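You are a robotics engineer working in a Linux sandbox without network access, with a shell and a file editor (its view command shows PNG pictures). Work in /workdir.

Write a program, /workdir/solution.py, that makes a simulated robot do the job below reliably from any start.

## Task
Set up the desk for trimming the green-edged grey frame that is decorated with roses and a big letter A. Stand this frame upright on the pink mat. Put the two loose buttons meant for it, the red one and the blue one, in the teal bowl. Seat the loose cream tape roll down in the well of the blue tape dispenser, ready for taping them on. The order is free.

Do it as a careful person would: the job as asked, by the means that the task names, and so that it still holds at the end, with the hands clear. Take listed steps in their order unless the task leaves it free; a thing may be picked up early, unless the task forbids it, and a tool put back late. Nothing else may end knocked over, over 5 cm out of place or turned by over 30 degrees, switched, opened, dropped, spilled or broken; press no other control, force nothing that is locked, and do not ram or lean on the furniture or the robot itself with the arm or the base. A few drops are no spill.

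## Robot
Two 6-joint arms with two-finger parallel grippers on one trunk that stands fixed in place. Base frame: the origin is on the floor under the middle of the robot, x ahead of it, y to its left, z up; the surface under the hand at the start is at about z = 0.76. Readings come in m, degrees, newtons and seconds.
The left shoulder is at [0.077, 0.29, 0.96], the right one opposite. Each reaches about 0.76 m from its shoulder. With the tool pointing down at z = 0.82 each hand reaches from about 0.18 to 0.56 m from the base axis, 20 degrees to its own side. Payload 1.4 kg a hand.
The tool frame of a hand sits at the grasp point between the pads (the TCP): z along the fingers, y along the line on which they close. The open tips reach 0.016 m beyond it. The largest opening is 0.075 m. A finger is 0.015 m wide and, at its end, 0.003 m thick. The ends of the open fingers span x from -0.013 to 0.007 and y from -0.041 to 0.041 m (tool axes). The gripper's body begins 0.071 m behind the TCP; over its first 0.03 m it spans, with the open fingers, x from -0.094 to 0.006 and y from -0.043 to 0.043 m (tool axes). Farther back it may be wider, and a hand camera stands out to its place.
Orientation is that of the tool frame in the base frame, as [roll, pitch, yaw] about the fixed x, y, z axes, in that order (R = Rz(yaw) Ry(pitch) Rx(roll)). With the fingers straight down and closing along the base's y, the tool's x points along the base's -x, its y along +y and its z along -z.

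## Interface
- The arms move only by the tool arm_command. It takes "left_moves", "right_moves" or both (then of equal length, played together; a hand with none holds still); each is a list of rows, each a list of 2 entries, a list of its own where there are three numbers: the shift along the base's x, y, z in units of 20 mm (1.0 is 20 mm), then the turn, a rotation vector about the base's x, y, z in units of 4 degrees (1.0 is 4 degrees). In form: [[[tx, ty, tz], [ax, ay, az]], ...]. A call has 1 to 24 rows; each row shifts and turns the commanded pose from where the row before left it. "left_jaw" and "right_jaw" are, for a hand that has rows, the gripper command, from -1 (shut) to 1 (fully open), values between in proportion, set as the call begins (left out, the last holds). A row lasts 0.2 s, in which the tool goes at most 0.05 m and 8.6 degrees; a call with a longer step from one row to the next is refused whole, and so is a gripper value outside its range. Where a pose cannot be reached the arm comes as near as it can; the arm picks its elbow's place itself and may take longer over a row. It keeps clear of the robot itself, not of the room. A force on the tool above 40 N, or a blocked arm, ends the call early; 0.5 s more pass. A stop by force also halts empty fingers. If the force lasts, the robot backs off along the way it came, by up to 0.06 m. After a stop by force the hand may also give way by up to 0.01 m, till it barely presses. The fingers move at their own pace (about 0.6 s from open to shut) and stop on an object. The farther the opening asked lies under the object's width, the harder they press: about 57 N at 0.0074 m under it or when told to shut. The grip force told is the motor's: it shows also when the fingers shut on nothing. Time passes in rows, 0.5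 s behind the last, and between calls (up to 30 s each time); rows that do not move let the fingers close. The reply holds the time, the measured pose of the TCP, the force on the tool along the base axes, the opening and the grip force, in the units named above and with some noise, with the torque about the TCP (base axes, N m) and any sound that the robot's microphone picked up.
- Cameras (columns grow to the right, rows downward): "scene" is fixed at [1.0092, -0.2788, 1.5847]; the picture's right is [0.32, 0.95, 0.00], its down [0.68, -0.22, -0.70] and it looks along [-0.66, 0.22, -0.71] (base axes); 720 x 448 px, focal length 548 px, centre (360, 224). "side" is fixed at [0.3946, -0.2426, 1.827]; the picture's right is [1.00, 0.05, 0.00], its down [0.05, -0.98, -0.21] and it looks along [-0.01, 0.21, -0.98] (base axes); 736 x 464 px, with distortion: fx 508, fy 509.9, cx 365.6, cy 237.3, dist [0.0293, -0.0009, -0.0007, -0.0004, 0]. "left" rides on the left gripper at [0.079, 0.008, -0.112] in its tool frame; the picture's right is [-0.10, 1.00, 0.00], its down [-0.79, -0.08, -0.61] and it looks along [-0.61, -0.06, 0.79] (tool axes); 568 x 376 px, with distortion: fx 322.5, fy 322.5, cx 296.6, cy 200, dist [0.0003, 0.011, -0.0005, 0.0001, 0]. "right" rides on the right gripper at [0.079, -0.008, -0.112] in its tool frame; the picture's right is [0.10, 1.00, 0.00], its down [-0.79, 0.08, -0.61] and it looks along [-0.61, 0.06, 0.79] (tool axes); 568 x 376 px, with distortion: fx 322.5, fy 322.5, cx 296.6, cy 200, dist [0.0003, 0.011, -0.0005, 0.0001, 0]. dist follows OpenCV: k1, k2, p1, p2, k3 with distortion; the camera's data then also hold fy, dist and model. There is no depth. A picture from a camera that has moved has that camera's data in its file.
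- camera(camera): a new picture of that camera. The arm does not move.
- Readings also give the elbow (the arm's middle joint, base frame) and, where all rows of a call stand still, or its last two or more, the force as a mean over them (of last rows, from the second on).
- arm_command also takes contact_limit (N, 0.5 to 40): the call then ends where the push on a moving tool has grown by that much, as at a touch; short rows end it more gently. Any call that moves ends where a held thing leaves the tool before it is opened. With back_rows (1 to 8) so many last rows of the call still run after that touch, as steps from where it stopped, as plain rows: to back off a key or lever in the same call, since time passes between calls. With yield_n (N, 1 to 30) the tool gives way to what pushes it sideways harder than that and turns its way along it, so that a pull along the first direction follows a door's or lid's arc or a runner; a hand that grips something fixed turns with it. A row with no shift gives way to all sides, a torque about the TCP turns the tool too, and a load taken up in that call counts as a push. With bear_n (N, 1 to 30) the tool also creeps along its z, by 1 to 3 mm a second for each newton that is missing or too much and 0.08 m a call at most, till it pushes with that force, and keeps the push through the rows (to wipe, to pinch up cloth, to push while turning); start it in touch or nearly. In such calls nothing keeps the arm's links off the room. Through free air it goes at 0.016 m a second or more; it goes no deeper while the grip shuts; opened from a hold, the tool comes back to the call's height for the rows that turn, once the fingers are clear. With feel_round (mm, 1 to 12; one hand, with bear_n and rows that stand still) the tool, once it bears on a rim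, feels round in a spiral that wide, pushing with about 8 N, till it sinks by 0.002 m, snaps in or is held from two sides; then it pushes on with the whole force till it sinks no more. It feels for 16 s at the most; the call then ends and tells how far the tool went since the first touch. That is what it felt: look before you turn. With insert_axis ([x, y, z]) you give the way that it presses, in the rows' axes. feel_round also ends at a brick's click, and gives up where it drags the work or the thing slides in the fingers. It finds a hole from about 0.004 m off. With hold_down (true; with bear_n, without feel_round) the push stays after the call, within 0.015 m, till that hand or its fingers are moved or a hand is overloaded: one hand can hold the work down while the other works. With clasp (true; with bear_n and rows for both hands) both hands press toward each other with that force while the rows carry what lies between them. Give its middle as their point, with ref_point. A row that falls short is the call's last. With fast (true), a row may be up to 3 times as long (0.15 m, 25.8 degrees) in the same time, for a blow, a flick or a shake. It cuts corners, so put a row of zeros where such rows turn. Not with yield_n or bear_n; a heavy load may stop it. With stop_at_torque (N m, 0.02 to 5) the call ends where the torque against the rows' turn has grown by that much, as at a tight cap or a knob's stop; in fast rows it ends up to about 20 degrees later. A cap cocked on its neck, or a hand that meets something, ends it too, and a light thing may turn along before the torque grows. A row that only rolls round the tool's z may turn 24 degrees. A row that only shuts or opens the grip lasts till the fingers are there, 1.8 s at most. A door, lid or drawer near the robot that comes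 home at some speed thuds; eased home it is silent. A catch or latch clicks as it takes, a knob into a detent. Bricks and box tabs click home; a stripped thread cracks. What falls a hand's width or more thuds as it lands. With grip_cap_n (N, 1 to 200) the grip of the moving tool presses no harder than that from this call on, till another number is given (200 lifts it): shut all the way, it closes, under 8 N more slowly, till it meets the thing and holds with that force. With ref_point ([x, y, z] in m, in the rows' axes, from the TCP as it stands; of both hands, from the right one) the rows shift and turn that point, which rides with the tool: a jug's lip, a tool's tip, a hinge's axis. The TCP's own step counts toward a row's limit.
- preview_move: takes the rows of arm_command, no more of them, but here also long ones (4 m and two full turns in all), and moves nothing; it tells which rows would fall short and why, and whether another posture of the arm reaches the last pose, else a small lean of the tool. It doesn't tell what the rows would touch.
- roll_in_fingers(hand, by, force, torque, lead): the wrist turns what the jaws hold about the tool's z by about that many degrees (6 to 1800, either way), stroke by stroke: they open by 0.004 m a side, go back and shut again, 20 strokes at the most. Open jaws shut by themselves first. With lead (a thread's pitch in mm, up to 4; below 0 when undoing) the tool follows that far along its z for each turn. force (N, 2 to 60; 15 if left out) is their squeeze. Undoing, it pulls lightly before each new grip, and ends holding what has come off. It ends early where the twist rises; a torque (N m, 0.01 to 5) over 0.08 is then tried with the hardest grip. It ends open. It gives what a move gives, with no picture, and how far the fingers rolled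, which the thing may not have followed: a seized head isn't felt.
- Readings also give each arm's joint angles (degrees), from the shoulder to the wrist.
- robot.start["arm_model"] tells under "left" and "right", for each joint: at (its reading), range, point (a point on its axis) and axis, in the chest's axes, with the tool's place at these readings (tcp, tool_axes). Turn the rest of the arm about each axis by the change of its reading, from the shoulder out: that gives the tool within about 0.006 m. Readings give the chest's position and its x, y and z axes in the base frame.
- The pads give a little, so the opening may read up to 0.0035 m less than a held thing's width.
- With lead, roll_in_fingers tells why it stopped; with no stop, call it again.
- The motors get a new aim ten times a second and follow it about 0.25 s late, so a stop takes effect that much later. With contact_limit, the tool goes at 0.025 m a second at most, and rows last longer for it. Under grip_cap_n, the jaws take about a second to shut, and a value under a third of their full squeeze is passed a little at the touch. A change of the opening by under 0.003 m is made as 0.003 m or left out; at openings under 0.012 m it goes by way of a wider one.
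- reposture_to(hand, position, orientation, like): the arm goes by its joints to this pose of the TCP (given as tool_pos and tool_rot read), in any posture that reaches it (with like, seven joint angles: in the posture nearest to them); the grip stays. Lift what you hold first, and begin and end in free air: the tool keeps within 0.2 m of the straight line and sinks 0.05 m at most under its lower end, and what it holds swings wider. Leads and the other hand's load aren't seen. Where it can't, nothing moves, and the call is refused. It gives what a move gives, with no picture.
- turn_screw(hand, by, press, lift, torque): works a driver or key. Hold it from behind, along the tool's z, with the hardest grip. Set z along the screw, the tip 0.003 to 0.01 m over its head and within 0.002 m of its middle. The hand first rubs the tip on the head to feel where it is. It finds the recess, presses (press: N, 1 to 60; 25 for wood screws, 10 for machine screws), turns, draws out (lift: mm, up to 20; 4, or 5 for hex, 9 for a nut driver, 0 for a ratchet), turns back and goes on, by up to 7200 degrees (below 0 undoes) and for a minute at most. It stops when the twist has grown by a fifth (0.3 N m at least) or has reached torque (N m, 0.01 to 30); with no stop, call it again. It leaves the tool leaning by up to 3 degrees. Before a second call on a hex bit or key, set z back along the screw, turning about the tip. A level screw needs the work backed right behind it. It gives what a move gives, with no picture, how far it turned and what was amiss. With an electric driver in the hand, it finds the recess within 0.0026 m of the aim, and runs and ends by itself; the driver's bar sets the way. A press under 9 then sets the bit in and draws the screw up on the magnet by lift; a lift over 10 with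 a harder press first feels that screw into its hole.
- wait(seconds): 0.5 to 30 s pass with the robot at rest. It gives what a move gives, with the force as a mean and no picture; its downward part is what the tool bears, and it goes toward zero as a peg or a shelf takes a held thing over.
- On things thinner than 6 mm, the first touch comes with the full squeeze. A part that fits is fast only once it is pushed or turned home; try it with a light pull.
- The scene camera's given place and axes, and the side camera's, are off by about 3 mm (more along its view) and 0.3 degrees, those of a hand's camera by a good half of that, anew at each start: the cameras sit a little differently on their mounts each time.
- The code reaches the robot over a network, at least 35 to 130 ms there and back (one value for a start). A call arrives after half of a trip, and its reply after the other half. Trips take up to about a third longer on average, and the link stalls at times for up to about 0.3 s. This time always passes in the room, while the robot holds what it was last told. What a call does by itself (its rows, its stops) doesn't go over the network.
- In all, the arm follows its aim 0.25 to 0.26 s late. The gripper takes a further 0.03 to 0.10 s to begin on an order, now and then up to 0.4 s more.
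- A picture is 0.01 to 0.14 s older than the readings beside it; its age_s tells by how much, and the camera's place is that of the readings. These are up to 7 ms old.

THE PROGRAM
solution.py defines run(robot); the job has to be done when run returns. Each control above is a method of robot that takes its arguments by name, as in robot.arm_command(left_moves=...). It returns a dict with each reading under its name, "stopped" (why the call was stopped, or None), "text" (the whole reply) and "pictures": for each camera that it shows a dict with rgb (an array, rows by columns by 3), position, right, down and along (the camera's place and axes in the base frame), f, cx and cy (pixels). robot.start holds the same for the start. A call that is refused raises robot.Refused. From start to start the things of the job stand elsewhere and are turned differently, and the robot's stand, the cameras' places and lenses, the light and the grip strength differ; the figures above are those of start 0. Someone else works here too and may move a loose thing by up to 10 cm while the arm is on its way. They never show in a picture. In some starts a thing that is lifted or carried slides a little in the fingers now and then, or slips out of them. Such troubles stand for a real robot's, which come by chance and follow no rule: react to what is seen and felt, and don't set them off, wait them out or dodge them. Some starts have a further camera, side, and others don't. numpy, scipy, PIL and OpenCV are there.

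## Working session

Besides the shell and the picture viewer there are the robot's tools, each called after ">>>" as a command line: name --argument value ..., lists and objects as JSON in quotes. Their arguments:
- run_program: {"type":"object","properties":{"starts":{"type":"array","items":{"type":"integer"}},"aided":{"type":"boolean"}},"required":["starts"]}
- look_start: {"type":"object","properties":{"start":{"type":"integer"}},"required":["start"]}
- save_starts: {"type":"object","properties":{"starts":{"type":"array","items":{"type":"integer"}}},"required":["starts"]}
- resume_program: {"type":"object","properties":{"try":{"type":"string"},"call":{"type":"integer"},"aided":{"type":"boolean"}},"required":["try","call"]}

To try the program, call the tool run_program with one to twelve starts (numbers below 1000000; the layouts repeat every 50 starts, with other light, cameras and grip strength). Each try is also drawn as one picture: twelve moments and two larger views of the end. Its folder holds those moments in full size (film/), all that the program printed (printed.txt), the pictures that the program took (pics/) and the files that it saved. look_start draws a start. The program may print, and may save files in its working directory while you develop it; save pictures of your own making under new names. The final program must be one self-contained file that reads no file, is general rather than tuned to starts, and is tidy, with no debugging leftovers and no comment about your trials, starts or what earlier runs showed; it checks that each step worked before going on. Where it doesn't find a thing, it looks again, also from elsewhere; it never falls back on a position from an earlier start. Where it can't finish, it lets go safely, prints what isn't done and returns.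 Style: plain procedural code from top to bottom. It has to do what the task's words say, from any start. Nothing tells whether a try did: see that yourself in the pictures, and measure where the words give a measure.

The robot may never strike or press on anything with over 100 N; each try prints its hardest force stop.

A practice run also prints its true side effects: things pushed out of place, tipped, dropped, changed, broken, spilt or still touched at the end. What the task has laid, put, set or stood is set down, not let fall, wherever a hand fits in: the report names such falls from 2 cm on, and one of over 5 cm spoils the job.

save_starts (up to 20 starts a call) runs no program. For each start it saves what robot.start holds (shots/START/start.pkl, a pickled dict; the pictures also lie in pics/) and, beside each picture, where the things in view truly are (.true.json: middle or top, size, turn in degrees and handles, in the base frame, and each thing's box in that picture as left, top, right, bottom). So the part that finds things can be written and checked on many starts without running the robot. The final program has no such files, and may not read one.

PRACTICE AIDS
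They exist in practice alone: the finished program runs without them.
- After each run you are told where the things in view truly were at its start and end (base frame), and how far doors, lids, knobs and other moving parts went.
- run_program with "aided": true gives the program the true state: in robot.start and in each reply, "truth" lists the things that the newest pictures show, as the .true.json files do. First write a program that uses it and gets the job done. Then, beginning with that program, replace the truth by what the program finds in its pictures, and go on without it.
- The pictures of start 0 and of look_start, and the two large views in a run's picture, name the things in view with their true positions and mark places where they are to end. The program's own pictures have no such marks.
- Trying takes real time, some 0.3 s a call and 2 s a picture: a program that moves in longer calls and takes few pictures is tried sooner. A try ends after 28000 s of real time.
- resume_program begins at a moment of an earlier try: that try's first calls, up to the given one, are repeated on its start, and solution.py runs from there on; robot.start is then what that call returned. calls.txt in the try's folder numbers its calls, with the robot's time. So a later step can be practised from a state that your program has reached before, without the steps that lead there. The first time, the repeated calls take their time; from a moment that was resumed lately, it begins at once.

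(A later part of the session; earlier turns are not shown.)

```bash
cd /workdir/dev; cat src/p6.py
```

```text
# ---------------------------------------------------------------- keeping track of the things

SURVEY = np.array([[-24.0, -10, 97, 75, 56, 108], [42, 10, 72, 82, 100, 30], [36, -28, 109, 74, 117, -96]])
LIKELY, SURE = 0.85, 1.1


def note(*words):
    pass


def fit_here(name, pictures):
    return refine(MODELS[name], pictures, things[name], [0.004, 0.004, 0, 0, 0, 0.05 * (len(MODELS[name]["yaws"]) > 1)])


def fit_on_desk(name, pictures, around, reach):
    """The best fit on the free desk.

    Chance likenesses are common for a button, and where few of the pictures see the place, so such fits count for less.
    """
    taken = np.vstack([state["clutter"]] + [body(other) for other in things if other != name])
    T, score = search(MODELS[name], pictures, around, reach, taken[taken[:, 2] < DESK + 0.024], keep=3 if reach[0] < 0.2 else 6)
    views = judge(MODELS[name], pictures, T[None])[1][0]
    return T, score - 0.25 * ("button" in name) - 0.6 * ramp(views / len(pictures), 0.3, 0)


def fit_at_home(name, pictures):
    """The best fit of a button in the bowl, or of the roll seated in the dispenser or caught higher up in it."""
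    if name != "roll":
        return search(MODELS[name], pictures, things["bowl"][:2, 3], (0.024, 0.024), rest=shift(0.007 * Z))
    under = things["dispenser"] @ turn(Z, 90.0) @ shift(-ROLL_RADIUS * Z)
    caught, score = refine(MODELS["roll"], pictures, under @ shift(BRINK * Z), [0.001, 0.004, 0.002, 0, 0, 0.02])
    return best_of([refine(SEATED_ROLL, pictures, under @ shift(SEAT * Z), [0.001, 0.001, 0.0005, 0, 0, 0.01]),
                    (caught, score + 0.2)])


def done(name):
    if name not in things or HOME[name] not in [None, *things]:
        return False
    T = things[name]
    if name == "frame":
        return "mat" in state and T[2, 2] > 0.95 and room(state["mat"], carry(T, FEET * 0.9)).min() > 0
    place = carry(inverse(things[HOME[name]]) @ T, np.array([ROLL_RADIUS * Z]))[0]
    if name == "roll":
        return np.hypot(*place[:2]) < 0.006 and place[2] < SEAT + 0.008
    return np.hypot(*place[:2]) < 0.036


def put_away(name):
    return HOME.get(name) is not None and done(name)


def covered(name):
    """Whether this is a button that was seen in the bowl where the other one lies now."""
    if "button" not in name or not (done("red button") and done("blue button")):
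        return False
    return np.linalg.norm((things["red button"] - things["blue button"])[:2, 3]) < 0.02


def lose(name):
    """Forget a thing. Till the next survey the arms keep off the place under where it last was."""
    points = body(name)
    state["unsure"] = np.vstack([state["unsure"], points + (DESK - points[:, 2].min()) * Z])
    del things[name]


def find(name, pictures, unhidden):
    """Look for a thing all over the desk, at its goal and at its last place. Forget it if it is nowhere.

    unhidden are the pictures without what the larger things may hide.
    """
    middle, reach = ((0.53, 0.0), (0.36, 0.52)) if state["mapped"] else ((0.47, 0.0), (0.32, 0.52))
    fits = [fit_on_desk(name, unhidden, middle, reach)]
    if HOME.get(name) in things:
        T, score = fit_at_home(name, pictures)
        fits.append((T, score + (0.35 if done(name) else -0.3)))
    if name in things and not put_away(name):
        T, score = fit_here(name, unhidden)
        fits.append((T, score + 0.2))
    T, score = best_of(fits)
    note("find", name, T, [fit[1] for fit in fits])
    if score >= SURE:
        things[name] = T
    elif not covered(name):
        things.pop(name, None)


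def refit(name, pictures, close=True):
    """Follow a thing with new pictures. False if they show it neither at its place nor near it.

    Unless they are close views, they only tell whether someone has moved it.
    """
    here = there = fit_here(name, pictures)
    if here[1] < (1.45 if close else SURE):
        there = fit_on_desk(name, pictures, things[name][:2, 3], (0.125, 0.125))
    moved = there[1] > max(SURE, here[1] + (0.15 if close else 0.4))
    if close or moved or here[1] < SURE:  # dev
        note("refit", name, (there if moved else here)[0], [here[1], there[1], judge(MODELS[name], pictures, things[name][None])[1][0]], moved)
    if moved or (close and here[1] > LIKELY):
        things[name] = (there if moved else here)[0]
    return moved or here[1] > LIKELY


def moved_since(before):
    return any(apart(name, before[name], things[name]) > 0.015 for name in before if name in things)


def watch(fixed, *busy):
    """Check with the fixed cameras' pictures whether the things at rest are where they were."""
    for name in things:
        in_view = judge(MODELS[name], fixed, things[name][None])[1] > 0.4
        if in_view and name not in busy and not put_away(name) and not resting_on(name):
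            refit(name, fixed, close=False)


def park(hand):
    return np.abs(joints(hand) - PARK).max() < 3 or travel(hand, PARK, 0.2)


def map_grain():
    """Take the scene camera's view of the desk as the map, and lay the side camera's onto it."""
    scene = look("scene")
    state["fixed"]["scene"] = scene["pose"]
    add_to_map(scene)
    if "side" in state["robot"].start["pictures"]:
        side = look("side")
        if register(side, np.array([0.006] * 3 + [0.01] * 3)) is not None:
            state["fixed"]["side"] = side["pose"]
            add_to_map(side)


def survey(wander=0.0):
    """Look the desk over with all cameras, and find everything anew."""
    first, pictures = not state["fixed"], []
    for hand in SIDE:
        park(hand)
    if first:
        map_grain()
        for hand in SIDE:
            pictures.append(unpack(state["robot"].start["pictures"][hand]))
            place_hand_picture(hand, pictures[-1])
    for hand in SIDE:
        for q in SURVEY + wander * rng.normal(size=SURVEY.shape) * [12, 4, 4, 2, 8, 15]:
            if travel(hand, q.clip(LOW + 4, HIGH - 4), 0.2):
                pictures.append(look(hand))
        park(hand)
    pictures = [picture for picture in pictures if picture["placed"]]
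    for picture in pictures if first else ():
        add_to_map(picture)
    pictures += fixed_views()
    state["unsure"] = NOTHING
    if not state["mapped"]:
        state["clutter"] = NOTHING
    unhidden = pictures
    for name in MODELS:
        find(name, pictures, unhidden)
        if name in things and "button" not in name:
            unhidden = [without(picture, body(name)) for picture in unhidden]
    if things and not state["mapped"]:
        state["mapped"] = map_desk(pictures) and len(things) == len(MODELS)


# ---------------------------------------------------------------- taking and placing

def holding(hand):
    return hand in state["held"] and WIDTH[state["held"][hand][0]][0] < gap(hand) < WIDTH[state["held"][hand][0]][1]


def held_body(hand):
    name, grip = state["held"][hand]
    return carry(tool(hand) @ grip, MODELS[name]["body"])


def close_view(hand):
    """A picture from the hand once the arm has come to rest, which takes longer when it is stretched."""
    send(hand, np.tile(arms[hand]["aim"], (5 if joints(hand)[2] < 50 else 1, 1)))
    return look(hand)


def approach(plan):
    """Bring the open fingers round the thing. False if the plan no longer holds."""
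    name, hand, before = plan["name"], plan["hand"], dict(things)

    def target():
        return things[name] @ plan["skew"] @ plan["hold"]

    def as_planned(fixed):
        if not refit(name, [close_view(hand)] + (fixed if name == "frame" else [])):
            lose(name)
        return name in things and not moved_since(before)

    set_fingers(hand, OPENING[name])
    if not travel(hand, joints_for(hand, target() @ back(name))):
        return False
    fixed = fixed_views()
    watch(fixed, name)
    if not as_planned(fixed):
        return False
    hover = shift(0.009 * (name != "frame") * Z)
    for _ in range(3):
        if not (slide(hand, hover @ target() @ shift(-0.028 * Z), exact=False) and slide(hand, hover @ target(), 0.04)):
            return False
        if not as_planned(fixed_views() if name == "frame" else []):
            return False
        if name == "frame":
            return trim(hand, target(), 0.003)
        trim(hand, hover @ target(), 0.002 if name == "roll" else 0.0015)
        height = sink(hand, target(), 0.0 if name == "roll" else 0.007)
        miss = (inverse(target()) @ tool(hand))[:3, 3]
        note("down", height, miss)
        if abs(miss[0]) < 0.004 and (abs(height) < 0.004 if name == "roll" else height < 0.0055):
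            return True
    return False


def regauge(hand, pictures, least=0.0):
    """Measure how the frame or the roll sits in the fingers. True if it has slid there by more than least."""
    name, grip = state["held"][hand]
    if "button" in name:
        return False
    T = pictures[0]["pose"] @ inverse(arms[hand]["mount"])
    sway = [0.04, 0.04, 0.04] if name == "frame" else [0.015, 0, 0.015]
    firm = refine(MODELS[name], pictures, T @ grip, np.r_[0.0007, 0.0015, 0.0007, sway], T)
    slid = refine(MODELS[name], pictures, T @ grip, np.r_[0.006, 0.0015, 0.006, sway * np.array([1, 3, 1])], T)
    fit, score = slid if slid[1] > firm[1] + 0.08 else firm
    note("  gauge" if least else "regauge", name, fit, [firm[1], slid[1]], untwist(inverse(T) @ fit @ inverse(grip)), apart(name, fit, T @ grip).round(3))
    if score < 0.7 or apart(name, fit, T @ grip) < least:
        return False
    state["held"][hand] = name, inverse(T) @ fit
    return True


def take(plan):
    name, hand = plan["name"], plan["hand"]
    if not approach(plan):
        return False
    set_fingers(hand, 0.0, 2, grip_cap_n=200)
    grip = inverse(tool(hand)) @ things[name] @ plan["skew"]
    state["held"][hand] = name, shift(-(grip @ plan["hold"])[1, 3] * Y) @ grip
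    note("took", name, hand)
    return holding(hand) and slide(hand, lift(name) @ tool(hand), 0.06) and holding(hand)


def tool_for(hand, place):
    return place @ inverse(state["held"][hand][1])


def new_place(plan, places, costs):
    """Give the plan the best of the places for the thing as it is held now. False if none will do."""
    if not len(places):
        return False
    plan["hold"] = inverse(state["held"][plan["hand"]][1])
    (plan["place"],), (score,) = best_places(plan["hand"], plan["name"], plan["hold"][None], places, costs)
    return score > -50


def bring(plan):
    """Carry the held thing over its place, and give views from there.

    If it slides in the fingers or things are moved meanwhile, choose its place anew.
    """
    name, hand = plan["name"], plan["hand"]
    home = HOME[name] if plan["final"] else None
    for _ in range(5):
        before = {other: things[other] for other in things if other != name}
        over = lift(name) @ plan["place"]
        as_held, as_planned = joints_for(hand, np.array([tool_for(hand, over), over @ plan["hold"]]))
        arrived = travel(hand, as_held if margin(as_held) > -1 else as_planned, 0.13)
        if not holding(hand) or state["reply"]["stopped"]:
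            return None
        if arrived:
            pictures = [close_view(hand)] + fixed_views()
            unhidden = [without(picture, held_body(hand)) for picture in pictures]
            watch(unhidden[1:], name, home)
            if home and not refit(home, unhidden[:1] if home == "dispenser" else unhidden):
                if not refit(home, unhidden[1:], close=False) or not moved_since(before):
                    lose(home)
                    return None
            if not moved_since(before):
                if home:
                    plan["place"] = things[home] @ inverse(before[home]) @ plan["place"]
                return pictures
        if held_body(hand)[:, 2].min() < DESK + 0.015:
            slide(hand, shift((DESK + 0.035 - held_body(hand)[:, 2].min()) * Z) @ tool(hand))
        if not new_place(plan, *(goals(name) if plan["final"] else free_places(name))):
            return None
    return None


def back_off(hand, name):
    for away in (tool(hand) @ back(name), tool(hand) @ shift(-0.035 * Z), shift(0.04 * Z) @ tool(hand)):
        if margin(line(hand, tool(hand), away)).min() > -3:
            return slide(hand, away, exact=False)
    return False


def let_go(hand, opening):
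    """Open the fingers and draw them back along their length. Where they are hemmed in, open them a little higher."""
    name, grip = state["held"].pop(hand)
    for _ in range(4):
        things[name] = tool(hand) @ grip
        set_fingers(hand, opening, 2)
        if gap(hand) > opening - 0.005:
            break
        set_fingers(hand, 0.0, 2)
        slide(hand, shift(0.006 * Z) @ tool(hand))
    back_off(hand, name)


def set_down(plan):
    """Stand the held thing on the desk or the mat."""
    name, hand = plan["name"], plan["hand"]
    pictures = bring(plan)
    if not pictures:
        return False
    regauge(hand, pictures)
    place = plan["place"]
    trim(hand, tool_for(hand, shift(0.014 * Z) @ place), 0.003)
    height = sink(hand, tool_for(hand, place), 0.004)
    note("down", height)
    if not holding(hand) or height > 0.016:
        return False
    let_go(hand, OPENING[name])
    T = things[name]
    things[name] = shift((place[2, 3] - DESK) * Z) @ standing(T[0, 3], T[1, 3], np.degrees(np.arctan2(T[1, 0], T[0, 0])))
    if not refit(name, [close_view(hand)] + fixed_views()):
        lose(name)
    return name in things


def drop_in_bowl(plan):
    name, hand = plan["name"], plan["hand"]
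    if not bring(plan):
        return False
    trim(hand, tool_for(hand, shift(0.035 * Z) @ plan["place"]), 0.003)
    height = sink(hand, tool_for(hand, plan["place"]))
    note("down", height)
    if not holding(hand) or height > 0.012:
        return False
    let_go(hand, gap(hand) + 0.011)
    things[name], score = fit_at_home(name, [close_view(hand)] + fixed_views())
    note("in bowl", name, things[name], [score])
    if score < LIKELY:
        lose(name)
    return name in things


def axle(hand):
    """Where the middle of the held roll lies in the dispenser's axes."""
    return carry(inverse(things["dispenser"]) @ tool(hand) @ state["held"][hand][1], np.array([ROLL_RADIUS * Z]))[0]


def feel_in(plan, aim):
    """Lower the roll into the well, aiming a little off by aim. True if its axle ends in the slots or on their brink.

    The fingers' ends stay over the walls. Where the roll brushes the tape that lies out to the cutter, it only goes down.
    """
    hand = plan["hand"]
    middle = carry(state["held"][hand][1], np.array([ROLL_RADIUS * Z]))[0]

    def lower_to(height, share=1.0):
        steer(hand, carry(things["dispenser"], np.array([[*aim, height]]))[0], middle, share)
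        note("step", axle(hand))

    trim(hand, tool_for(hand, shift((0.1 - RELEASE) * Z) @ plan["place"]), 0.003)
    for upper, lower in ((0.094, 0.087), (0.079, 0.071)):
        lower_to(upper)
        lower_to(lower)
        if lower < 0.08 and axle(hand)[2] > 0.077:
            return False
        for _ in range(4):
            close_view(hand)
            if np.hypot(*axle(hand)[:2] - aim) < 0.0012:
                break
            lower_to(axle(hand)[2])
        note("near", axle(hand))
    tips = carry(tool(hand), TIPS)[:, 2].min() - DESK - axle(hand)[2]
    depth = np.clip(WALL_TOP + 0.005 - tips, RELEASE, WALL_TOP)
    lower_to(0.062, 0.6)
    if abs(axle(hand)[2] - BRINK) > 0.002:
        lower_to(max(depth, 0.053), 0.0)
    if abs(axle(hand)[2] - BRINK) > 0.002:
        lower_to(max(depth, axle(hand)[2] - 0.007), 0.0)
    note("down", axle(hand), tips)
    return axle(hand)[2] < WALL_TOP or (axle(hand)[2] < BRINK + 0.0035 and abs(axle(hand)[0] + 0.0008) < 0.0022)


def settle(hand):
    """Ease the grip so that the axle drops home. If one of its ends hangs on a wall, nudge the roll to either side."""
    across = things["dispenser"][:3, 1]
    centred = shift(-axle(hand)[1] * across) @ tool(hand)
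    set_fingers(hand, ROLL_WIDTH + 0.006, 2)
    for side in np.sign(axle(hand)[1]) * np.array([-1, 1]):
        things["roll"] = fit_at_home("roll", [close_view(hand)])[0]
        note("loose", "roll", things["roll"], [0])
        if done("roll") or not slide(hand, shift(0.0055 * side * across) @ centred, 0.02, exact=False):
            break


def seat_roll(plan):
    hand = plan["hand"]
    for aim in np.array([(-1.6, 0), (-1.8, 1.2), (-1.6, -1.2), (-1, 0), (-1.6, 2.2), (-1.8, -2.2)]) / 1000:
        pictures = bring(plan)
        if not pictures:
            return False
        regauge(hand, pictures)
        if feel_in(plan, aim) and holding(hand):
            settle(hand)
            let_go(hand, 0.036)
            things["roll"], score = fit_at_home("roll", [close_view(hand)] + fixed_views())
            note("seated", "roll", things["roll"], [score])
            if score < SURE:
                lose("roll")
            return done("roll")
        note("blocked", axle(hand))
        slide(hand, shift((0.1 - axle(hand)[2]) * Z) @ tool(hand), exact=False)
    return False


def free_hand(plan):
    """After a setback: set down what the hand still holds, if only by an edge, open it and draw it back."""
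    name, hand = plan["name"], plan["hand"]
    plan = dict(plan, final=False)
    for _ in range(2):
        if holding(hand):
            things[name] = tool(hand) @ state["held"][hand][1]
            if new_place(plan, *free_places(name)):
                set_down(plan)
    if hand in state["held"] and gap(hand) > 0.002:
        regauge(hand, [close_view(hand)])
        sink(hand, shift((DESK - held_body(hand)[:, 2].min()) * Z) @ tool(hand))
    if hand in state["held"]:
        let_go(hand, OPENING[name])
        lose(name)
    elif tool(hand)[2, 3] < DESK + 0.2:
        back_off(hand, name)


# ---------------------------------------------------------------- the job

JOBS = {"roll": "the tape roll is not seated in the dispenser", "frame": "the frame does not stand on the mat",
        "red button": "the red button is not in the bowl", "blue button": "the blue button is not in the bowl"}


def next_plan(names):
    """An easy move of one of the things to its goal, else the best move there is, perhaps to a stopover."""
    plans = []
    for name in names:
        plan = plan_move(name, *goals(name))
        if plan and plan["score"] > 5:
            return dict(plan, final=True)
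        plans += [dict(plan, final=True)] if plan else []
    for name in names:
        made = state["stopovers"].count(name)
        plan = plan_move(name, *stopovers(name)) if made < 4 else None
        plans += [dict(plan, final=False, score=plan["score"] / 2 - 1 - made)] if plan else []
    return best_plan(plans)


def carry_out(plan):
    if not park(OTHER[plan["hand"]]) or not take(plan):
        return False
    if not plan["final"]:
        state["stopovers"].append(plan["name"])
    if plan["name"] == "frame" or not plan["final"]:
        return set_down(plan)
    return seat_roll(plan) if plan["name"] == "roll" else drop_in_bowl(plan)


def begin(robot):
    things.clear()
    state.clear()
    state.update(robot=robot, reply=robot.start, fixed={}, held={}, setbacks=[], stopovers=[], mapped=False,
                 clutter=NOTHING, unsure=NOTHING, aside=np.ones(PLAN.shape[:2]))
    state["map"], state["weight"] = np.zeros((2,) + GRID.shape[:2], np.float32)
    for hand in SIDE:
        read = pose(Rotation.from_euler("xyz", robot.start[hand + "_tool_rot"], degrees=True).as_matrix(),
                    robot.start[hand + "_tool_pos"])
        arms[hand] = {"aim": joints(hand), "drag": np.zeros(6), "seen_at": joints(hand), "error": np.zeros(18),
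                      "doubt": np.diag(ERROR_SPREAD**2), "gain": 0.8,
                      "mount": inverse(read) @ unpack(robot.start["pictures"][hand])["pose"]}


def run(robot):
    begin(robot)
    surveys = 0
    for _ in range(30):
        open_jobs = [name for name in JOBS if not done(name)]
        plan = None
        if len(things) == len(MODELS) or surveys > 1:
            plan = next_plan([name for name in open_jobs if name in things and HOME[name] in [None, *things] and "mat" in state])
        if plan:
            note("plan", plan)
            surveys = 0
            if not carry_out(plan):
                note("setback")
                state["setbacks"].append(plan["name"])
                free_hand(plan)
        elif surveys < (3 if open_jobs else 1):
            survey(wander=float(surveys > 0))
            surveys += 1
        else:
            break
    for hand in SIDE:
        park(hand)
    left = [JOBS[name] for name in JOBS if not done(name)]
    print("Not done: " + "; ".join(left) + "." if left else "Done.")
```

```bash
cd /workdir/dev; cat src/p1.py; cat t80.py; cat brief.sh show.sh; cat edit.py
```

```text
"""Stand the decorated frame on the pink mat, seat the tape roll, put two buttons in the bowl.

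Places are kept in the frame of the scene camera. Each picture of a hand's camera is laid onto the
wood grain that this camera sees, which tells where the hand truly is. Things are found by fitting
simple models of their colours and edges to the pictures.
"""
import cv2
import numpy as np
from scipy import ndimage
from scipy.spatial import cKDTree
from scipy.spatial.transform import Rotation

DESK = 0.76
X, Y, Z = np.eye(3)
NOTHING = np.zeros((0, 3))
SIDE = {"left": 1.0, "right": -1.0}
OTHER = {"left": "right", "right": "left"}
state = {}
arms = {}
things = {}
rng = np.random.default_rng(0)


# ---------------------------------------------------------------- geometry

def unit(v):
    return v / np.linalg.norm(v, axis=-1, keepdims=True)


def pose(rotation=np.eye(3), place=(0.0, 0.0, 0.0)):
    """4 x 4 poses from rotations and places, with any leading axes."""
    shape = np.broadcast_shapes(np.shape(rotation)[:-2], np.shape(place)[:-1])
    T = np.zeros(shape + (4, 4))
    T[..., :3, :3], T[..., :3, 3], T[..., 3, 3] = rotation, place, 1
    return T


def shift(by):
    return pose(place=by)


def twist(x):
    """Poses from a shift (m) and a rotation vector (rad)."""
    x = np.asarray(x, float)
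    rotation = Rotation.from_rotvec(x.reshape(-1, 6)[:, 3:]).as_matrix()
    return pose(rotation.reshape(x.shape[:-1] + (3, 3)), x[..., :3])


def untwist(T):
    turns = Rotation.from_matrix(T[..., :3, :3].reshape(-1, 3, 3)).as_rotvec()
    return np.concatenate([T[..., :3, 3], turns.reshape(T.shape[:-2] + (3,))], -1)


def turn(axis, degrees):
    vector = np.radians(degrees)[..., None] * axis
    return twist(np.concatenate([0 * vector, vector], -1))


def inverse(T):
    rotation = np.swapaxes(T[..., :3, :3], -1, -2)
    return pose(rotation, -(rotation @ T[..., :3, 3:])[..., 0])


def difference(T, base):
    """The shift and the rotation vector, in base axes, that lead from the pose base to T."""
    return np.concatenate([T[..., :3, 3] - base[:3, 3], untwist(T @ inverse(base))[..., 3:]], -1)


def carry(T, points):
    return points @ np.swapaxes(T[..., :3, :3], -1, -2) + T[..., None, :3, 3]


def standing(x, y, yaw):
    return shift(np.stack(np.broadcast_arrays(x, y, DESK), -1)) @ turn(Z, yaw)


def block(*axes):
    return np.stack(np.meshgrid(*axes, indexing="ij"), -1).reshape(-1, len(axes))


def span(low, high, step):
    return np.linspace(low, high, int(round((high - low) / step)) + 1)


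# ---------------------------------------------------------------- the arms

UPPER_ARM, FOREARM, WRIST, HAND, CRANK, BEND = 0.264, 0.2522, 0.0739, 0.1664, 0.044, np.radians(13.76)
LOW = np.array([-148.0, -88, 24, -88, 2, -118])
HIGH = np.array([173.0, 118, 175, 88, 178, 118])
PARK = np.array([-50.0, -10, 80, 80, 90, 0])


def arm_plane(azimuth, pitch):
    """A direction in the arm's upright plane, pitched from straight up, and that plane's normal."""
    out = np.stack([np.cos(azimuth), np.sin(azimuth), 0 * azimuth], -1)
    return np.sin(pitch)[..., None] * out + np.cos(pitch)[..., None] * Z, np.cross(Z, out)


def shoulder(hand):
    return np.array([0.06, 0.3 * SIDE[hand], 0.96])


def chain(hand, q):
    """Tool pose, elbow and wrist at the joint angles q."""
    side, q = SIDE[hand], np.radians(q)
    azimuth, pitch = -side * q[..., 0], q[..., 1:4].sum(-1)
    along, normal = arm_plane(azimuth, pitch)
    across = np.cross(normal, along)
    elbow = shoulder(hand) + 0.02 * np.cross(normal, Z) + UPPER_ARM * arm_plane(azimuth, q[..., 1])[0]
    wrist = elbow + FOREARM * arm_plane(azimuth, q[..., 1] + q[..., 2] - BEND)[0]
    swing, roll = side * (q[..., 4:5] - np.pi / 2), -side * q[..., 5:6]
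    z = np.cos(swing) * along + np.sin(swing) * normal
    x = np.cos(roll) * across + np.sin(roll) * np.cross(z, across)
    tool = pose(np.stack([x, np.cross(z, x), z], -1), wrist + WRIST * along + HAND * z + CRANK * x)
    return tool, elbow, wrist


def solve_joints(hand, T):
    """Joint angles for the tool pose T, NaN where it is out of reach."""
    side, x, z = SIDE[hand], T[..., :3, 0], T[..., :3, 2]
    v = T[..., :3, 3] - HAND * z - CRANK * x - shoulder(hand)
    azimuth = np.arctan2(v[..., 1], v[..., 0])
    pitch = np.arctan2(z[..., 0] * np.cos(azimuth) + z[..., 1] * np.sin(azimuth), z[..., 2]) % (2 * np.pi)
    along, normal = arm_plane(azimuth, pitch)
    across = np.cross(normal, along)
    out, up = np.hypot(v[..., 0], v[..., 1]) - 0.02 - WRIST * np.sin(pitch), v[..., 2] - WRIST * np.cos(pitch)
    cosine = (out**2 + up**2 - UPPER_ARM**2 - FOREARM**2) / (2 * UPPER_ARM * FOREARM)
    elbow = np.arccos(np.where(np.abs(cosine) < 1, cosine, np.nan))
    lift = np.arctan2(out, up) - np.arctan2(FOREARM * np.sin(elbow), UPPER_ARM + FOREARM * np.cos(elbow))
    swing = np.arcsin(np.clip((z * normal).sum(-1), -1, 1))
    roll = np.arctan2((x * np.cross(z, across)).sum(-1), (x * across).sum(-1))
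    return np.degrees(np.stack([-side * azimuth, lift, elbow + BEND, pitch - lift - elbow - BEND,
                                np.pi / 2 + side * swing, -side * roll], -1))


def margin(q):
    """Degrees left to the nearest joint limit."""
    return np.nan_to_num(np.minimum(q - LOW, HIGH - q).min(-1), nan=-99.0)


# How far an arm may lie off its readings: six joint offsets, a twist of the whole arm about the
# middle of the desk, and a twist of the tool that holds only near the present posture.
ERROR_SPREAD = np.array([1.5, 1.5, 2, 3, 2.5, 2] + [0.007] * 2 + [0.004] + [0.007] * 3 + [0.0015] * 3 + [0.005] * 3)
MIDDLE = shift([0.45, 0, DESK])


def true_pose(hand, q, error=None):
    error = arms[hand]["error"] if error is None else error
    whole = MIDDLE @ twist(error[..., 6:12]) @ inverse(MIDDLE)
    return whole @ chain(hand, q + error[..., :6])[0] @ twist(error[..., 12:])


def joints_for(hand, T):
    """The joint readings at which the tool truly has the pose T."""
    error = arms[hand]["error"]
    whole = MIDDLE @ twist(error[6:12]) @ inverse(MIDDLE)
    return solve_joints(hand, inverse(whole) @ T @ inverse(twist(error[12:]))) - error[:6]


def joints(hand):
    return np.array(state["reply"][hand + "_joint angles"])[[0, 1, 3, 4, 5, 6]]


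def tool(hand):
    return true_pose(hand, joints(hand))


def gap(hand):
    return state["reply"][hand + "_finger_gap"]


def send(hand, aims, **options):
    """Play a list of joint aims as rows. False if the arm did not get through them."""
    arm = arms[hand]
    for first in range(0, len(aims), 24):
        part = aims[first:first + 24]
        T = chain(hand, np.vstack([arm["aim"], part]))[0]
        shifts = np.diff(T[:, :3, 3], axis=0) / 0.02
        turns = np.degrees(untwist(T[1:] @ inverse(T[:-1]))[:, 3:]) / 4
        rows = np.stack([shifts, turns], 1).tolist()
        try:
            state["reply"] = state["robot"].arm_command(**{hand + "_moves": rows}, **options)
        except state["robot"].Refused:
            return False
        arm["aim"] = part[-1]
        if state["reply"]["stopped"] or np.abs(joints(hand) - arm["aim"]).max() > 9:
            arm["aim"], arm["drag"] = joints(hand), np.zeros(6)
            return False
    return True


def friction(q):
    """Degrees by which the joints trail their aims; the shoulder trails more as it reaches out."""
    return np.array([0.2, 0.48 + 0.007 * max(q[1], 0), 0.33, 0.33, 0.35, 0.3])


def follow(hand, path, speed, exact=False):
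    """Go through these joint readings, easing in and out and leading each joint by its friction.

    With exact, whatever else now lies between aim and reading is taken to last.
    """
    arm, path = arms[hand], np.vstack([joints(hand), path])
    if np.isnan(path).any():
        return False
    path = np.vstack([np.linspace(a, b, 12, endpoint=False) for a, b in zip(path, path[1:])] + [path[-1]])
    offset, drags = arm["aim"] - path[0] - arm["drag"], [arm["drag"]]
    for q, change in zip(path, np.diff(path, axis=0)):
        drags.append(np.clip(drags[-1] + 3 * change, -friction(q), friction(q)))
    aims = path + drags + offset * np.linspace(1, float(exact), len(path))[:, None]
    T = chain(hand, aims)[0]
    steps = untwist(inverse(T[:-1]) @ T[1:])
    length = np.maximum(np.linalg.norm(steps[:, :3], axis=1), 0.33 * np.linalg.norm(steps[:, 3:], axis=1))
    done = np.r_[0, np.cumsum(length + 1e-9)]
    count = int(done[-1] / (0.2 * speed)) + 3
    pace = np.minimum(np.minimum(np.arange(count), np.arange(count)[::-1]) + 1, 3)
    marks = np.r_[np.cumsum(pace) / pace.sum(), 1] * done[-1]
    arm["drag"] = drags[-1]
    return send(hand, np.stack([np.interp(marks, done, column) for column in aims.T], 1))


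def line(hand, start, end, count=6):
    """Joint readings along the straight way between two tool poses."""
    part = np.linspace(0, 1, count + 1)[1:, None]
    T = start @ twist(part * untwist(inverse(start) @ end))
    return joints_for(hand, T)


def slide(hand, end, speed=0.05, exact=True):
    path = line(hand, tool(hand), end)
    return margin(path).min() > -3 and follow(hand, np.clip(path, LOW - 3, HIGH), speed, exact)


def trim(hand, goal, tolerance, tries=5):
    """Correct the tool's pose. A small miss across the desk is left to the wrist, which sticks least."""
    for _ in range(tries):
        q, T = joints(hand), tool(hand)
        miss = difference(goal, T)
        if np.linalg.norm(miss * [1, 1, 1, 0.08, 0.08, 0.12]) > tolerance + 0.0045:
            moved = slide(hand, goal)
        elif np.hypot(*miss[:2]) > tolerance:
            wrist = np.eye(6)[3:5]
            slope = (true_pose(hand, q + wrist) - T)[:, :3, 3] * [1, 1, 0.3]
            moved = follow(hand, [q + 0.75 * (miss[:3] * [1, 1, 0.3]) @ np.linalg.pinv(slope) @ wrist], 0.05, exact=True)
        else:
            break
        if not moved:
            break
    return np.linalg.norm(difference(goal, tool(hand))[:3]) < tolerance + 0.006


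def sink(hand, goal, beyond=0.0):
    """Lower the tool in short steps to the goal's place, and up to beyond further, till it bears on something.

    Gives the height over the goal at which it ends.
    """
    lowest, lag = goal[2, 3] - beyond, 0.0
    for _ in range(12):
        T = tool(hand)
        height = max(T[2, 3] - 0.01, lowest)
        if T[2, 3] < lowest + 0.0015 or not slide(hand, pose(T[:3, :3], np.r_[goal[:2, 3], height]), 0.04):
            break
        lag += tool(hand)[2, 3] - height
        if lag > 0.012 or (lag > 0.003 and state["reply"][hand + "_contact_force"][2] > 3.8):
            break
    return tool(hand)[2, 3] - goal[2, 3]


def steer(hand, place, point, share):
    """Take a point that rides with the tool to the height of a place, and a share of the way toward it across the desk.

    The arm only goes straight down. The rest is left to the wrist, which sticks least, with a gain that drops when it overshoots.
    """
    arm, q, T = arms[hand], joints(hand), tool(hand)
    ways = np.vstack([(solve_joints(hand, shift(-0.004 * Z) @ chain(hand, q)[0]) - q), np.eye(6)[3:5]])
    here = carry(T, point[None])[0]
    slope = carry(true_pose(hand, q + ways), point[None])[:, 0] - here
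    wanted = (place - here) * [share * arm["gain"], share * arm["gain"], 1]
    amounts = np.linalg.solve(slope @ slope.T + 0.0006**2 * np.diag([0, 1, 1]), slope @ wanted)
    amounts[0] *= place[2] < here[2] - 0.001
    follow(hand, [q + amounts @ ways], 0.04, exact=True)
    same_side = (place - here)[:2] @ (place - carry(tool(hand), point[None])[0])[:2]
    if abs(same_side) > 0.0014**2:
        arm["gain"] = np.clip(arm["gain"] * (1.2 if same_side > 0 else 0.6), 0.3, 0.8)


def set_fingers(hand, opening, rows=1, **options):
    options[hand + "_jaw"] = float(np.clip(opening / 0.0375 - 1, -1, 1))
    return send(hand, np.tile(arms[hand]["aim"], (rows, 1)), **options)


from lib import *
import re
g={}; load_parts(g,['p1','p2','p3','p4','p5','p6']); globals().update({k:v for k,v in g.items() if not k.startswith('__')})
arms['right']={'error':np.zeros(18)}; tree=cKDTree(STAND)
def rep(tag,T,op):
    q=solve_joints('right',T); o=[]
    for opening in (op,0.075):
        c,r=arm_balls('right',q,opening); d=tree.query(c)[0]-r; k=d.argmin(); o.append((round(d[k]*1e3,1),k,(c[k]*1e3).round().tolist()))
    print(tag,*o)
for l in open('/workdir/runs/030_start38/say.txt'):
    m=re.match(r'(\S+) (\S+) (\S+) (\S+) toolx.*short: row 3 \(row 3: the arm would meet.*short by (\S+) m',l)
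    if m:
        op,y,yaw,tilt,s=map(float,m.groups()); rep((op,yaw,tilt,0.1+s),shift([0.1+s,y,DESK])@tips_at(0.0,np.array([yaw]),np.array([tilt]))[0],op)
start,log=pickle.load(open('/workdir/runs/029_start38/log.pkl','rb')); seen=set()
for i,(n,kw,r) in enumerate(log):
    if n!='camera' and "robot's body" in r['text'] and 'right_moves' in kw:
        key=tuple(np.round(r['right_tool_pos'],2))
        if key not in seen: seen.add(key); rep(i+1,pose(Rotation.from_euler('xyz',r['right_tool_rot'],degrees=True).as_matrix(),r['right_tool_pos']),0.04)
n=0
for d in sorted(glob.glob('/workdir/runs/02*')):
    if os.path.exists(d+'/log.pkl'):
        start,log=pickle.load(open(d+'/log.pkl','rb')); k=[i+1 for i,(n,kw,r) in enumerate(log) if "robot's body" in r.get('text','')]
        if k: print(os.path.basename(d),k[:10])
#!/bin/bash
# brief.sh RUNPREFIX : unusual events only
for d in /workdir/runs/$1_*; do r=$(basename $d); echo "== $r $(./show.sh $r | grep '^PLAN' | awk '{printf "%s%s%s ", substr($2,1,2), ($3=="button"?substr($4,1,1):substr($3,1,1)), ($0~/STOPOVER/?">":"")}') $(./show.sh $r | grep -E '^down.*true' | sed -E 's/.*true (\[[^]]*\]).*/\1/' | tr -d '\n')"; W=200 ./show.sh $r | grep -E 'blocked|setback|FAILED|True|UNPL|STOP |left the|thud|fell' | cut -c1-130; done
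#!/bin/bash
# show.sh run [pattern-from] [pattern-to]
sed -e 's/stopped in row/STOP/; s/ (left hand)//; s/ (right hand)//; s/right_jaw/jaw/; s/left_jaw/jaw/; s/.grip_cap_n.: 200, //' /workdir/runs/$1/say.txt | sed -n "/${2:-.}/,/${3:-ZZZ}/p" | cut -c1-${W:-150}
import re
def sub(f,a,b):
    f=f'/workdir/dev/src/{f}.py'; s=open(f).read(); assert s.count(a)==1,(f,a,s.count(a)); open(f,'w').write(s.replace(a,b))
def swap(f,name,new):
    f=f'/workdir/dev/src/{f}.py'; s=open(f).read(); m=re.search(r'^def '+name+r'\(.*?(?=^\n\n|\Z)',s,re.S|re.M); open(f,'w').write(s[:m.start()]+new.lstrip('\n')+s[m.end():])
```

```bash
cd /workdir/dev; cat src/p2.py src/p4.py
```

```text
# ---------------------------------------------------------------- pictures

CELL = 0.0015
GRID = block(np.arange(0.05, 1.0, CELL), np.arange(-0.65, 0.65, CELL), [DESK]).reshape(634, -1, 3)
FINGER = [[(0.007, 0.015, 0.003), (-0.004, 0.015, 0.003), (0.009, -0.03, 0.016), (-0.038, -0.03, 0.014)],
          [(0.009, -0.03, 0.016), (-0.038, -0.03, 0.014), (0.011, -0.072, 0.03), (-0.09, -0.066, 0.026)]]


def blur(image, sigma):
    return cv2.GaussianBlur(image, (0, 0), sigma)


def project(picture, points):
    """Pixels of points in the picture; far outside it for points that are not in front of it."""
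    c = ((points - picture["pose"][:3, 3]) @ picture["pose"][:3, :3]).astype(np.float32)
    depth = np.maximum(c[..., 2], 0.005)
    x, y = np.clip(c[..., 0] / depth, -3, 3), np.clip(c[..., 1] / depth, -3, 3)
    k1, k2, p1, p2, k3 = picture["lens"]
    r2 = np.minimum(x * x + y * y, 2)
    gain = 1 + r2 * (k1 + r2 * (k2 + r2 * k3))
    u = picture["f"] * (x * gain + 2 * p1 * x * y + p2 * (r2 + 2 * x * x)) + picture["cx"]
    v = picture["fy"] * (y * gain + 2 * p2 * x * y + p1 * (r2 + 2 * y * y)) + picture["cy"]
    return np.stack([u, v], -1).astype(np.float32)


def sample(image, pixels, smooth=cv2.INTER_LINEAR):
    """The image at the pixels (rows by columns by 2), zero outside it."""
    return cv2.remap(image, pixels, None, smooth)


def ramp(value, zero, one):
    return np.clip((value - zero) / (one - zero), 0, 1)


def hues(rgb):
    """Logarithms of red over green and of blue over green, and the brightness."""
    r, g, b = np.moveaxis(blur(rgb.astype(np.float32), 0.7) + 8, -1, 0)
    return np.log(r / g), np.log(b / g), (r + g + b) / 3 - 8


def gripper_mask(picture, hand):
    """1 where the hand's camera sees past its own gripper."""
    mask = np.ones(picture["rgb"].shape[:2], np.uint8)
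    T = picture["pose"] @ inverse(arms[hand]["mount"])
    parts = [block([-0.094, 0.012], [-0.052, 0.052], [-0.068, -0.085])]
    for side in (-1, 1):
        parts += [np.array([(x, side * (gap(hand) / 2 + y), z) for x, z, thick in part for y in (0, thick)])
                  for part in FINGER]
    for part in parts:
        cv2.fillConvexPoly(mask, cv2.convexHull(np.rint(project(picture, carry(T, part))).astype(np.int32)), 0)
    return cv2.erode(mask, np.ones((9, 9), np.uint8))


def arms_mask(picture):
    """1 where a fixed camera sees past both arms."""
    mask = np.ones(picture["rgb"].shape[:2], np.uint8)
    for hand in SIDE:
        centres, radii = arm_balls(hand, joints(hand), gap(hand))
        sizes = picture["f"] * radii / np.linalg.norm(centres - picture["pose"][:3, 3], axis=1)
        for pixel, size in zip(project(picture, centres), sizes):
            cv2.circle(mask, (int(pixel[0]), int(pixel[1])), int(size) + 2, 0, -1)
    return mask


def unpack(raw):
    u, _, vt = np.linalg.svd(np.array([raw["right"], raw["down"], raw["along"]]).T)
    lens = raw.get("dist")
    return {"rgb": np.asarray(raw["rgb"]), "pose": pose(u @ vt, raw["position"]), "f": float(raw["f"]),
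            "fy": float(raw.get("fy", raw["f"])), "cx": float(raw["cx"]), "cy": float(raw["cy"]),
            "lens": [0.0] * 5 if lens is None else [float(k) for k in lens]}


def footprint(picture, points):
    """The length on the desk that one pixel covers at these points."""
    eye = picture["pose"][:3, 3]
    return ((points - eye) ** 2).sum(-1) / (eye[2] - DESK) / picture["f"]


def seen_part(picture):
    """The slice of GRID that the picture shows sharply enough."""
    coarse = GRID[::8, ::8]
    i, j = np.nonzero(sample(picture["open"], project(picture, coarse)) * (footprint(picture, coarse) < 0.005))
    if not len(i):
        return np.s_[:32, :32]
    return np.s_[max(0, 8 * i.min() - 16):8 * i.max() + 16, max(0, 8 * j.min() - 16):8 * j.max() + 16]


def grain(picture, part):
    """The fine pattern of the desk and the mat as seen from above, and where it is valid."""
    points = GRID[part]
    pixels, size = project(picture, points), footprint(picture, points)
    r, g, b = np.moveaxis(blur(picture["rgb"].astype(np.float32), 0.8) + 1, -1, 0)
    flat = ((r > 45) & (r > 1.04 * g) & (r > 1.3 * b) & ((r > 1.9 * b) | (r > 130))).astype(np.uint8)
    flat = cv2.morphologyEx(flat, cv2.MORPH_CLOSE, np.ones((7, 7), np.uint8)) * picture["open"]
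    flat = cv2.erode(flat, np.ones((3, 3), np.uint8), borderValue=0)
    valid = (sample(flat, pixels, cv2.INTER_NEAREST) * (size < 0.005)).astype(np.float32)
    light = picture["rgb"].astype(np.float32) @ np.float32([0.15, 0.7, 0.15])
    typical = np.median(size[valid > 0]) if valid.any() else CELL
    if typical < CELL:
        light = blur(light, 0.5 * CELL / typical)
    light = np.log(sample(light, pixels, cv2.INTER_CUBIC).clip(0) + 10)

    def mean(image, sigma):
        return blur(image * valid, sigma) / (blur(valid, sigma) + 1e-4)

    detail = mean(light, 0.9) - mean(light, 3.5)
    return detail / np.sqrt(mean(detail**2, 5) + 0.008**2) * valid, valid


def add_to_map(picture):
    part = seen_part(picture)
    pattern, valid = grain(picture, part)
    weight = blur(valid, 2) * valid * (CELL / np.maximum(footprint(picture, GRID[part]), CELL)) ** 2
    total = state["weight"][part] + weight
    state["map"][part] += (pattern - state["map"][part]) * weight / (total + 1e-6)
    state["weight"][part] = total


def desk_motion(points, eye):
    """How what a camera sees at these desk points moves with a twist of the camera about its eye."""
    rays = points - eye
    slides = np.stack([axis - np.outer(rays @ axis / rays[:, 2], Z) for axis in (X, Y)], 1)
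    return np.concatenate([slides, np.cross(rays[:, None], slides)], -1)


def nudge(picture, by):
    picture["pose"] = pose(twist(by)[:3, :3] @ picture["pose"][:3, :3], picture["pose"][:3, 3] + by[:3])


def match_patches(picture, reach, spread):
    """Move the picture's pose to where most of its patches agree with the map, within reach cells."""
    part, half = seen_part(picture), 12
    pattern, valid = grain(picture, part)
    known = np.pad(state["map"], reach)[part[0].start or 0:, part[1].start or 0:]
    valid = valid * (state["weight"][part] > 0)
    corners = [(i, j) for i in range(0, len(valid) - 2 * half, half) for j in range(0, valid.shape[1] - 2 * half, half)
               if valid[i:i + 2 * half, j:j + 2 * half].mean() > 0.6]
    if len(corners) < 8:
        return
    corners = np.array(corners)[rng.permutation(len(corners))[:250]]
    wide = 2 * (half + reach)
    fits = np.array([cv2.matchTemplate(known[i:i + wide, j:j + wide], pattern[i:i + 2 * half, j:j + 2 * half],
                                       cv2.TM_CCOEFF_NORMED) for i, j in corners]).clip(0) ** 2
    motion = desk_motion(GRID[part][tuple(corners.T + half)], picture["pose"][:3, 3]) / CELL
    prior, count = np.diag(spread**-2), len(corners)

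    def agreement(twists, table):
        cells = np.rint(twists @ motion.reshape(-1, 6).T).astype(int).reshape(len(twists), count, 2) + reach
        inside = ((cells >= 0) & (cells <= 2 * reach)).all(-1)
        cells = cells.clip(0, 2 * reach)
        return (table[np.arange(count), cells[..., 0], cells[..., 1]] * inside).mean(1)

    peaks = np.stack(np.unravel_index(fits.reshape(count, -1).argmax(1), fits.shape[1:]), -1) - reach
    trust = (fits.max((1, 2)) - fits.mean((1, 2))) ** 2 + 1e-9
    picks = rng.choice(count, (3000, 3), p=trust / trust.sum())
    rows = motion[picks].reshape(-1, 6, 6).transpose(0, 2, 1)
    twists = np.linalg.solve(rows @ rows.transpose(0, 2, 1) + prior, rows @ peaks[picks].reshape(-1, 6, 1))[..., 0]
    stir = np.linalg.cholesky(np.linalg.inv(np.einsum("pab,pac->bc", motion, motion) / count + 4 * prior))
    widened = ndimage.maximum_filter(fits, (1, 3, 3))
    for step in np.repeat([1.0, 0.5, 0.25], 3):
        twists = twists[np.argsort(-agreement(twists, widened if step == 1 else fits))[:30]]
        twists = np.vstack([twists, twists[rng.integers(30, size=400)] + step * rng.normal(size=(400, 6)) @ stir.T])
    nudge(picture, twists[agreement(twists, fits).argmax()])


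def register(picture, spread):
    """Lay the picture onto the map of the grain. Gives the covariance of its new pose, or None."""
    before = picture["pose"]
    if spread[3:].max() > 0.015:
        match_patches(picture, 36, spread)
    match_patches(picture, 12, spread)
    part = seen_part(picture)
    known = state["map"][part]
    for _ in range(5):
        pattern, valid = grain(picture, part)
        valid = cv2.erode(valid * (state["weight"][part] > 0), np.ones((3, 3), np.uint8))
        energy = blur(known**2 * valid, 7) * blur(pattern**2 * valid, 7)
        weight = valid * ramp(blur(known * pattern * valid, 7) / np.sqrt(energy + 1e-4), 0.35, 0.75)
        used = weight > 0
        slope = np.stack(np.gradient((known + pattern) / 2, CELL), -1)[used]
        rows = np.einsum("pa,pab->pb", slope, desk_motion(GRID[part][used], picture["pose"][:3, 3]))
        information = rows.T * weight[used] @ rows + np.diag(spread**-2)
        nudge(picture, 1.3 * np.linalg.solve(information, rows.T * weight[used] @ (pattern - known)[used]))
    picture["quality"] = weight.sum() / max(valid.sum(), 1)
    picture["area"] = weight.sum() * CELL**2  # dev
    if picture["quality"] < 0.22 or weight.sum() * CELL**2 < 0.001:
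        picture["pose"] = before
        return None
    return 20 * np.linalg.inv(information) + np.diag([0.0004] * 3 + [0.0015] * 3) ** 2


def place_hand_picture(hand, picture):
    """Find the true pose of a hand's picture, and learn the arm's error from it (a Kalman filter)."""
    arm = arms[hand]
    q = solve_joints(hand, picture["pose"] @ inverse(arm["mount"]))
    keep = np.r_[np.ones(12), np.full(6, 0.93 * np.exp(-np.linalg.norm(q - arm["seen_at"]) / 40))]
    arm["error"], arm["seen_at"] = arm["error"] * keep, q
    arm["doubt"] = arm["doubt"] * np.outer(keep, keep) + np.diag((1 - keep**2) * ERROR_SPREAD**2)
    expected = picture["pose"] = true_pose(hand, q) @ arm["mount"]
    picture["open"] = gripper_mask(picture, hand)
    slope = difference(true_pose(hand, q, arm["error"] + 1e-4 * np.eye(18)) @ arm["mount"], expected).T / 1e-4
    doubt = slope @ arm["doubt"] @ slope.T
    noise = register(picture, 1.5 * np.sqrt(np.diag(doubt)))
    picture["placed"] = False
    if noise is not None:
        miss = difference(picture["pose"], expected)
        surprise = miss @ np.linalg.solve(doubt + noise, miss)
        picture["miss"], picture["chi"] = miss, surprise  # dev
        picture["placed"] = surprise < 35 + 400 * max(picture["quality"] - 0.6, 0)
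    if picture["placed"]:
        gain, before = arm["doubt"] @ slope.T @ np.linalg.inv(doubt + noise), arm["error"]
        for _ in range(3):
            miss = difference(picture["pose"], true_pose(hand, q) @ arm["mount"])
            arm["error"] = before + gain @ (miss + slope @ (arm["error"] - before))
        arm["doubt"] = arm["doubt"] - gain @ slope @ arm["doubt"]
    picture["pose"] = true_pose(hand, q) @ arm["mount"]


def look(camera):
    picture = unpack(state["robot"].camera(camera=camera)["pictures"][camera])
    picture["camera"] = camera  # dev
    if camera in SIDE:
        place_hand_picture(camera, picture)
    else:
        picture["pose"] = state["fixed"].get(camera, picture["pose"])
        picture["open"] = arms_mask(picture)
    return picture


def fixed_views():
    return [look(camera) for camera in state["fixed"]]


# ---------------------------------------------------------------- the mat and the clutter

PLAN_CELL = 0.004
PLAN = block(span(0.1, 1.0, PLAN_CELL), span(-0.66, 0.66, PLAN_CELL), [DESK]).reshape(226, -1, 3)


def share_of_views(pictures, colour):
    """For each cell of PLAN, the share of the pictures that see this colour there."""
    pixels = [project(picture, PLAN) for picture in pictures]
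    shown = sum(sample(picture["open"], at) for picture, at in zip(pictures, pixels))
    found = sum(sample(cv2.medianBlur(colour_map(picture, colour), 5), at) / 255 for picture, at in zip(pictures, pixels))
    return found / (shown + 0.1)


def largest_patch(mask, worth=1.0):
    labels, count = ndimage.label(mask)
    if not count:
        return mask
    return (labels == 1 + np.argmax(ndimage.sum(mask * worth, labels, np.arange(count) + 1))).astype(np.uint8)


def filled(mask):
    hull = np.zeros_like(mask)
    return cv2.fillConvexPoly(hull, cv2.convexHull(cv2.findNonZero(mask)), 1) if mask.any() else hull


def map_desk(pictures):
    """Find the free part of the mat, and the clutter: the space through which no camera saw the bare top."""
    pink = share_of_views(pictures, "pink")
    mat = largest_patch(cv2.morphologyEx((pink > 0.6).astype(np.uint8), cv2.MORPH_OPEN, disc(7)), pink)
    if mat.sum() * PLAN_CELL**2 < 0.015:
        return False
    state["mat"] = ndimage.distance_transform_edt(mat) * PLAN_CELL
    wood = (share_of_views(pictures, "wood") > 0.85).astype(np.uint8)
    state["desk"] = ndimage.distance_transform_edt(filled(cv2.morphologyEx(wood, cv2.MORPH_OPEN, disc(11)))) * PLAN_CELL
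    columns = PLAN[::3, ::3]
    voxels = columns.reshape(-1, 1, 3) + span(0.012, 0.228, 0.012)[:, None] * Z
    free = cKDTree(np.vstack([body(name) for name in things])).query(voxels, distance_upper_bound=0.035)[0] < 1
    views = np.zeros(free.shape, int)
    for picture in pictures:
        on_mat = np.zeros_like(picture["open"])
        outline = project(picture, PLAN[mat > 0]).clip(-3000, 3000).astype(np.int32)
        cv2.fillConvexPoly(on_mat, cv2.convexHull(outline), 1)
        bare = np.maximum(colour_map(picture, "wood"), colour_map(picture, "pink") * on_mat)
        bare = cv2.morphologyEx((bare > 110).astype(np.uint8), cv2.MORPH_CLOSE, disc(3))
        pixels = project(picture, voxels)
        free |= sample(cv2.erode(bare, disc(3)), pixels, cv2.INTER_NEAREST) > 0
        views += sample(picture["open"], pixels)
    solid = (~free & (views >= 2)).reshape(columns.shape[:2] + (-1,)) & (state["desk"][::3, ::3, None] > 0.04)
    solid = np.logical_and.accumulate(solid, axis=2)
    lying_on_mat = PLAN[cv2.erode(filled(mat), disc(7)) > mat] + 0.018 * Z
    state["clutter"] = np.vstack([voxels[solid.reshape(free.shape)], lying_on_mat])
    tall = np.kron(solid[..., 2], np.ones((3, 3)))[:PLAN.shape[0], :PLAN.shape[1]]
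    state["aside"] = ndimage.distance_transform_edt(tall == 0) * PLAN_CELL
    return True


def room(table, points):
    """How far inside a region of PLAN the points lie."""
    cells = np.rint((points[..., :2] - PLAN[0, 0, :2]) / PLAN_CELL).astype(int)
    return table[cells[..., 0].clip(0, len(table) - 1), cells[..., 1].clip(0, table.shape[1] - 1)]
```

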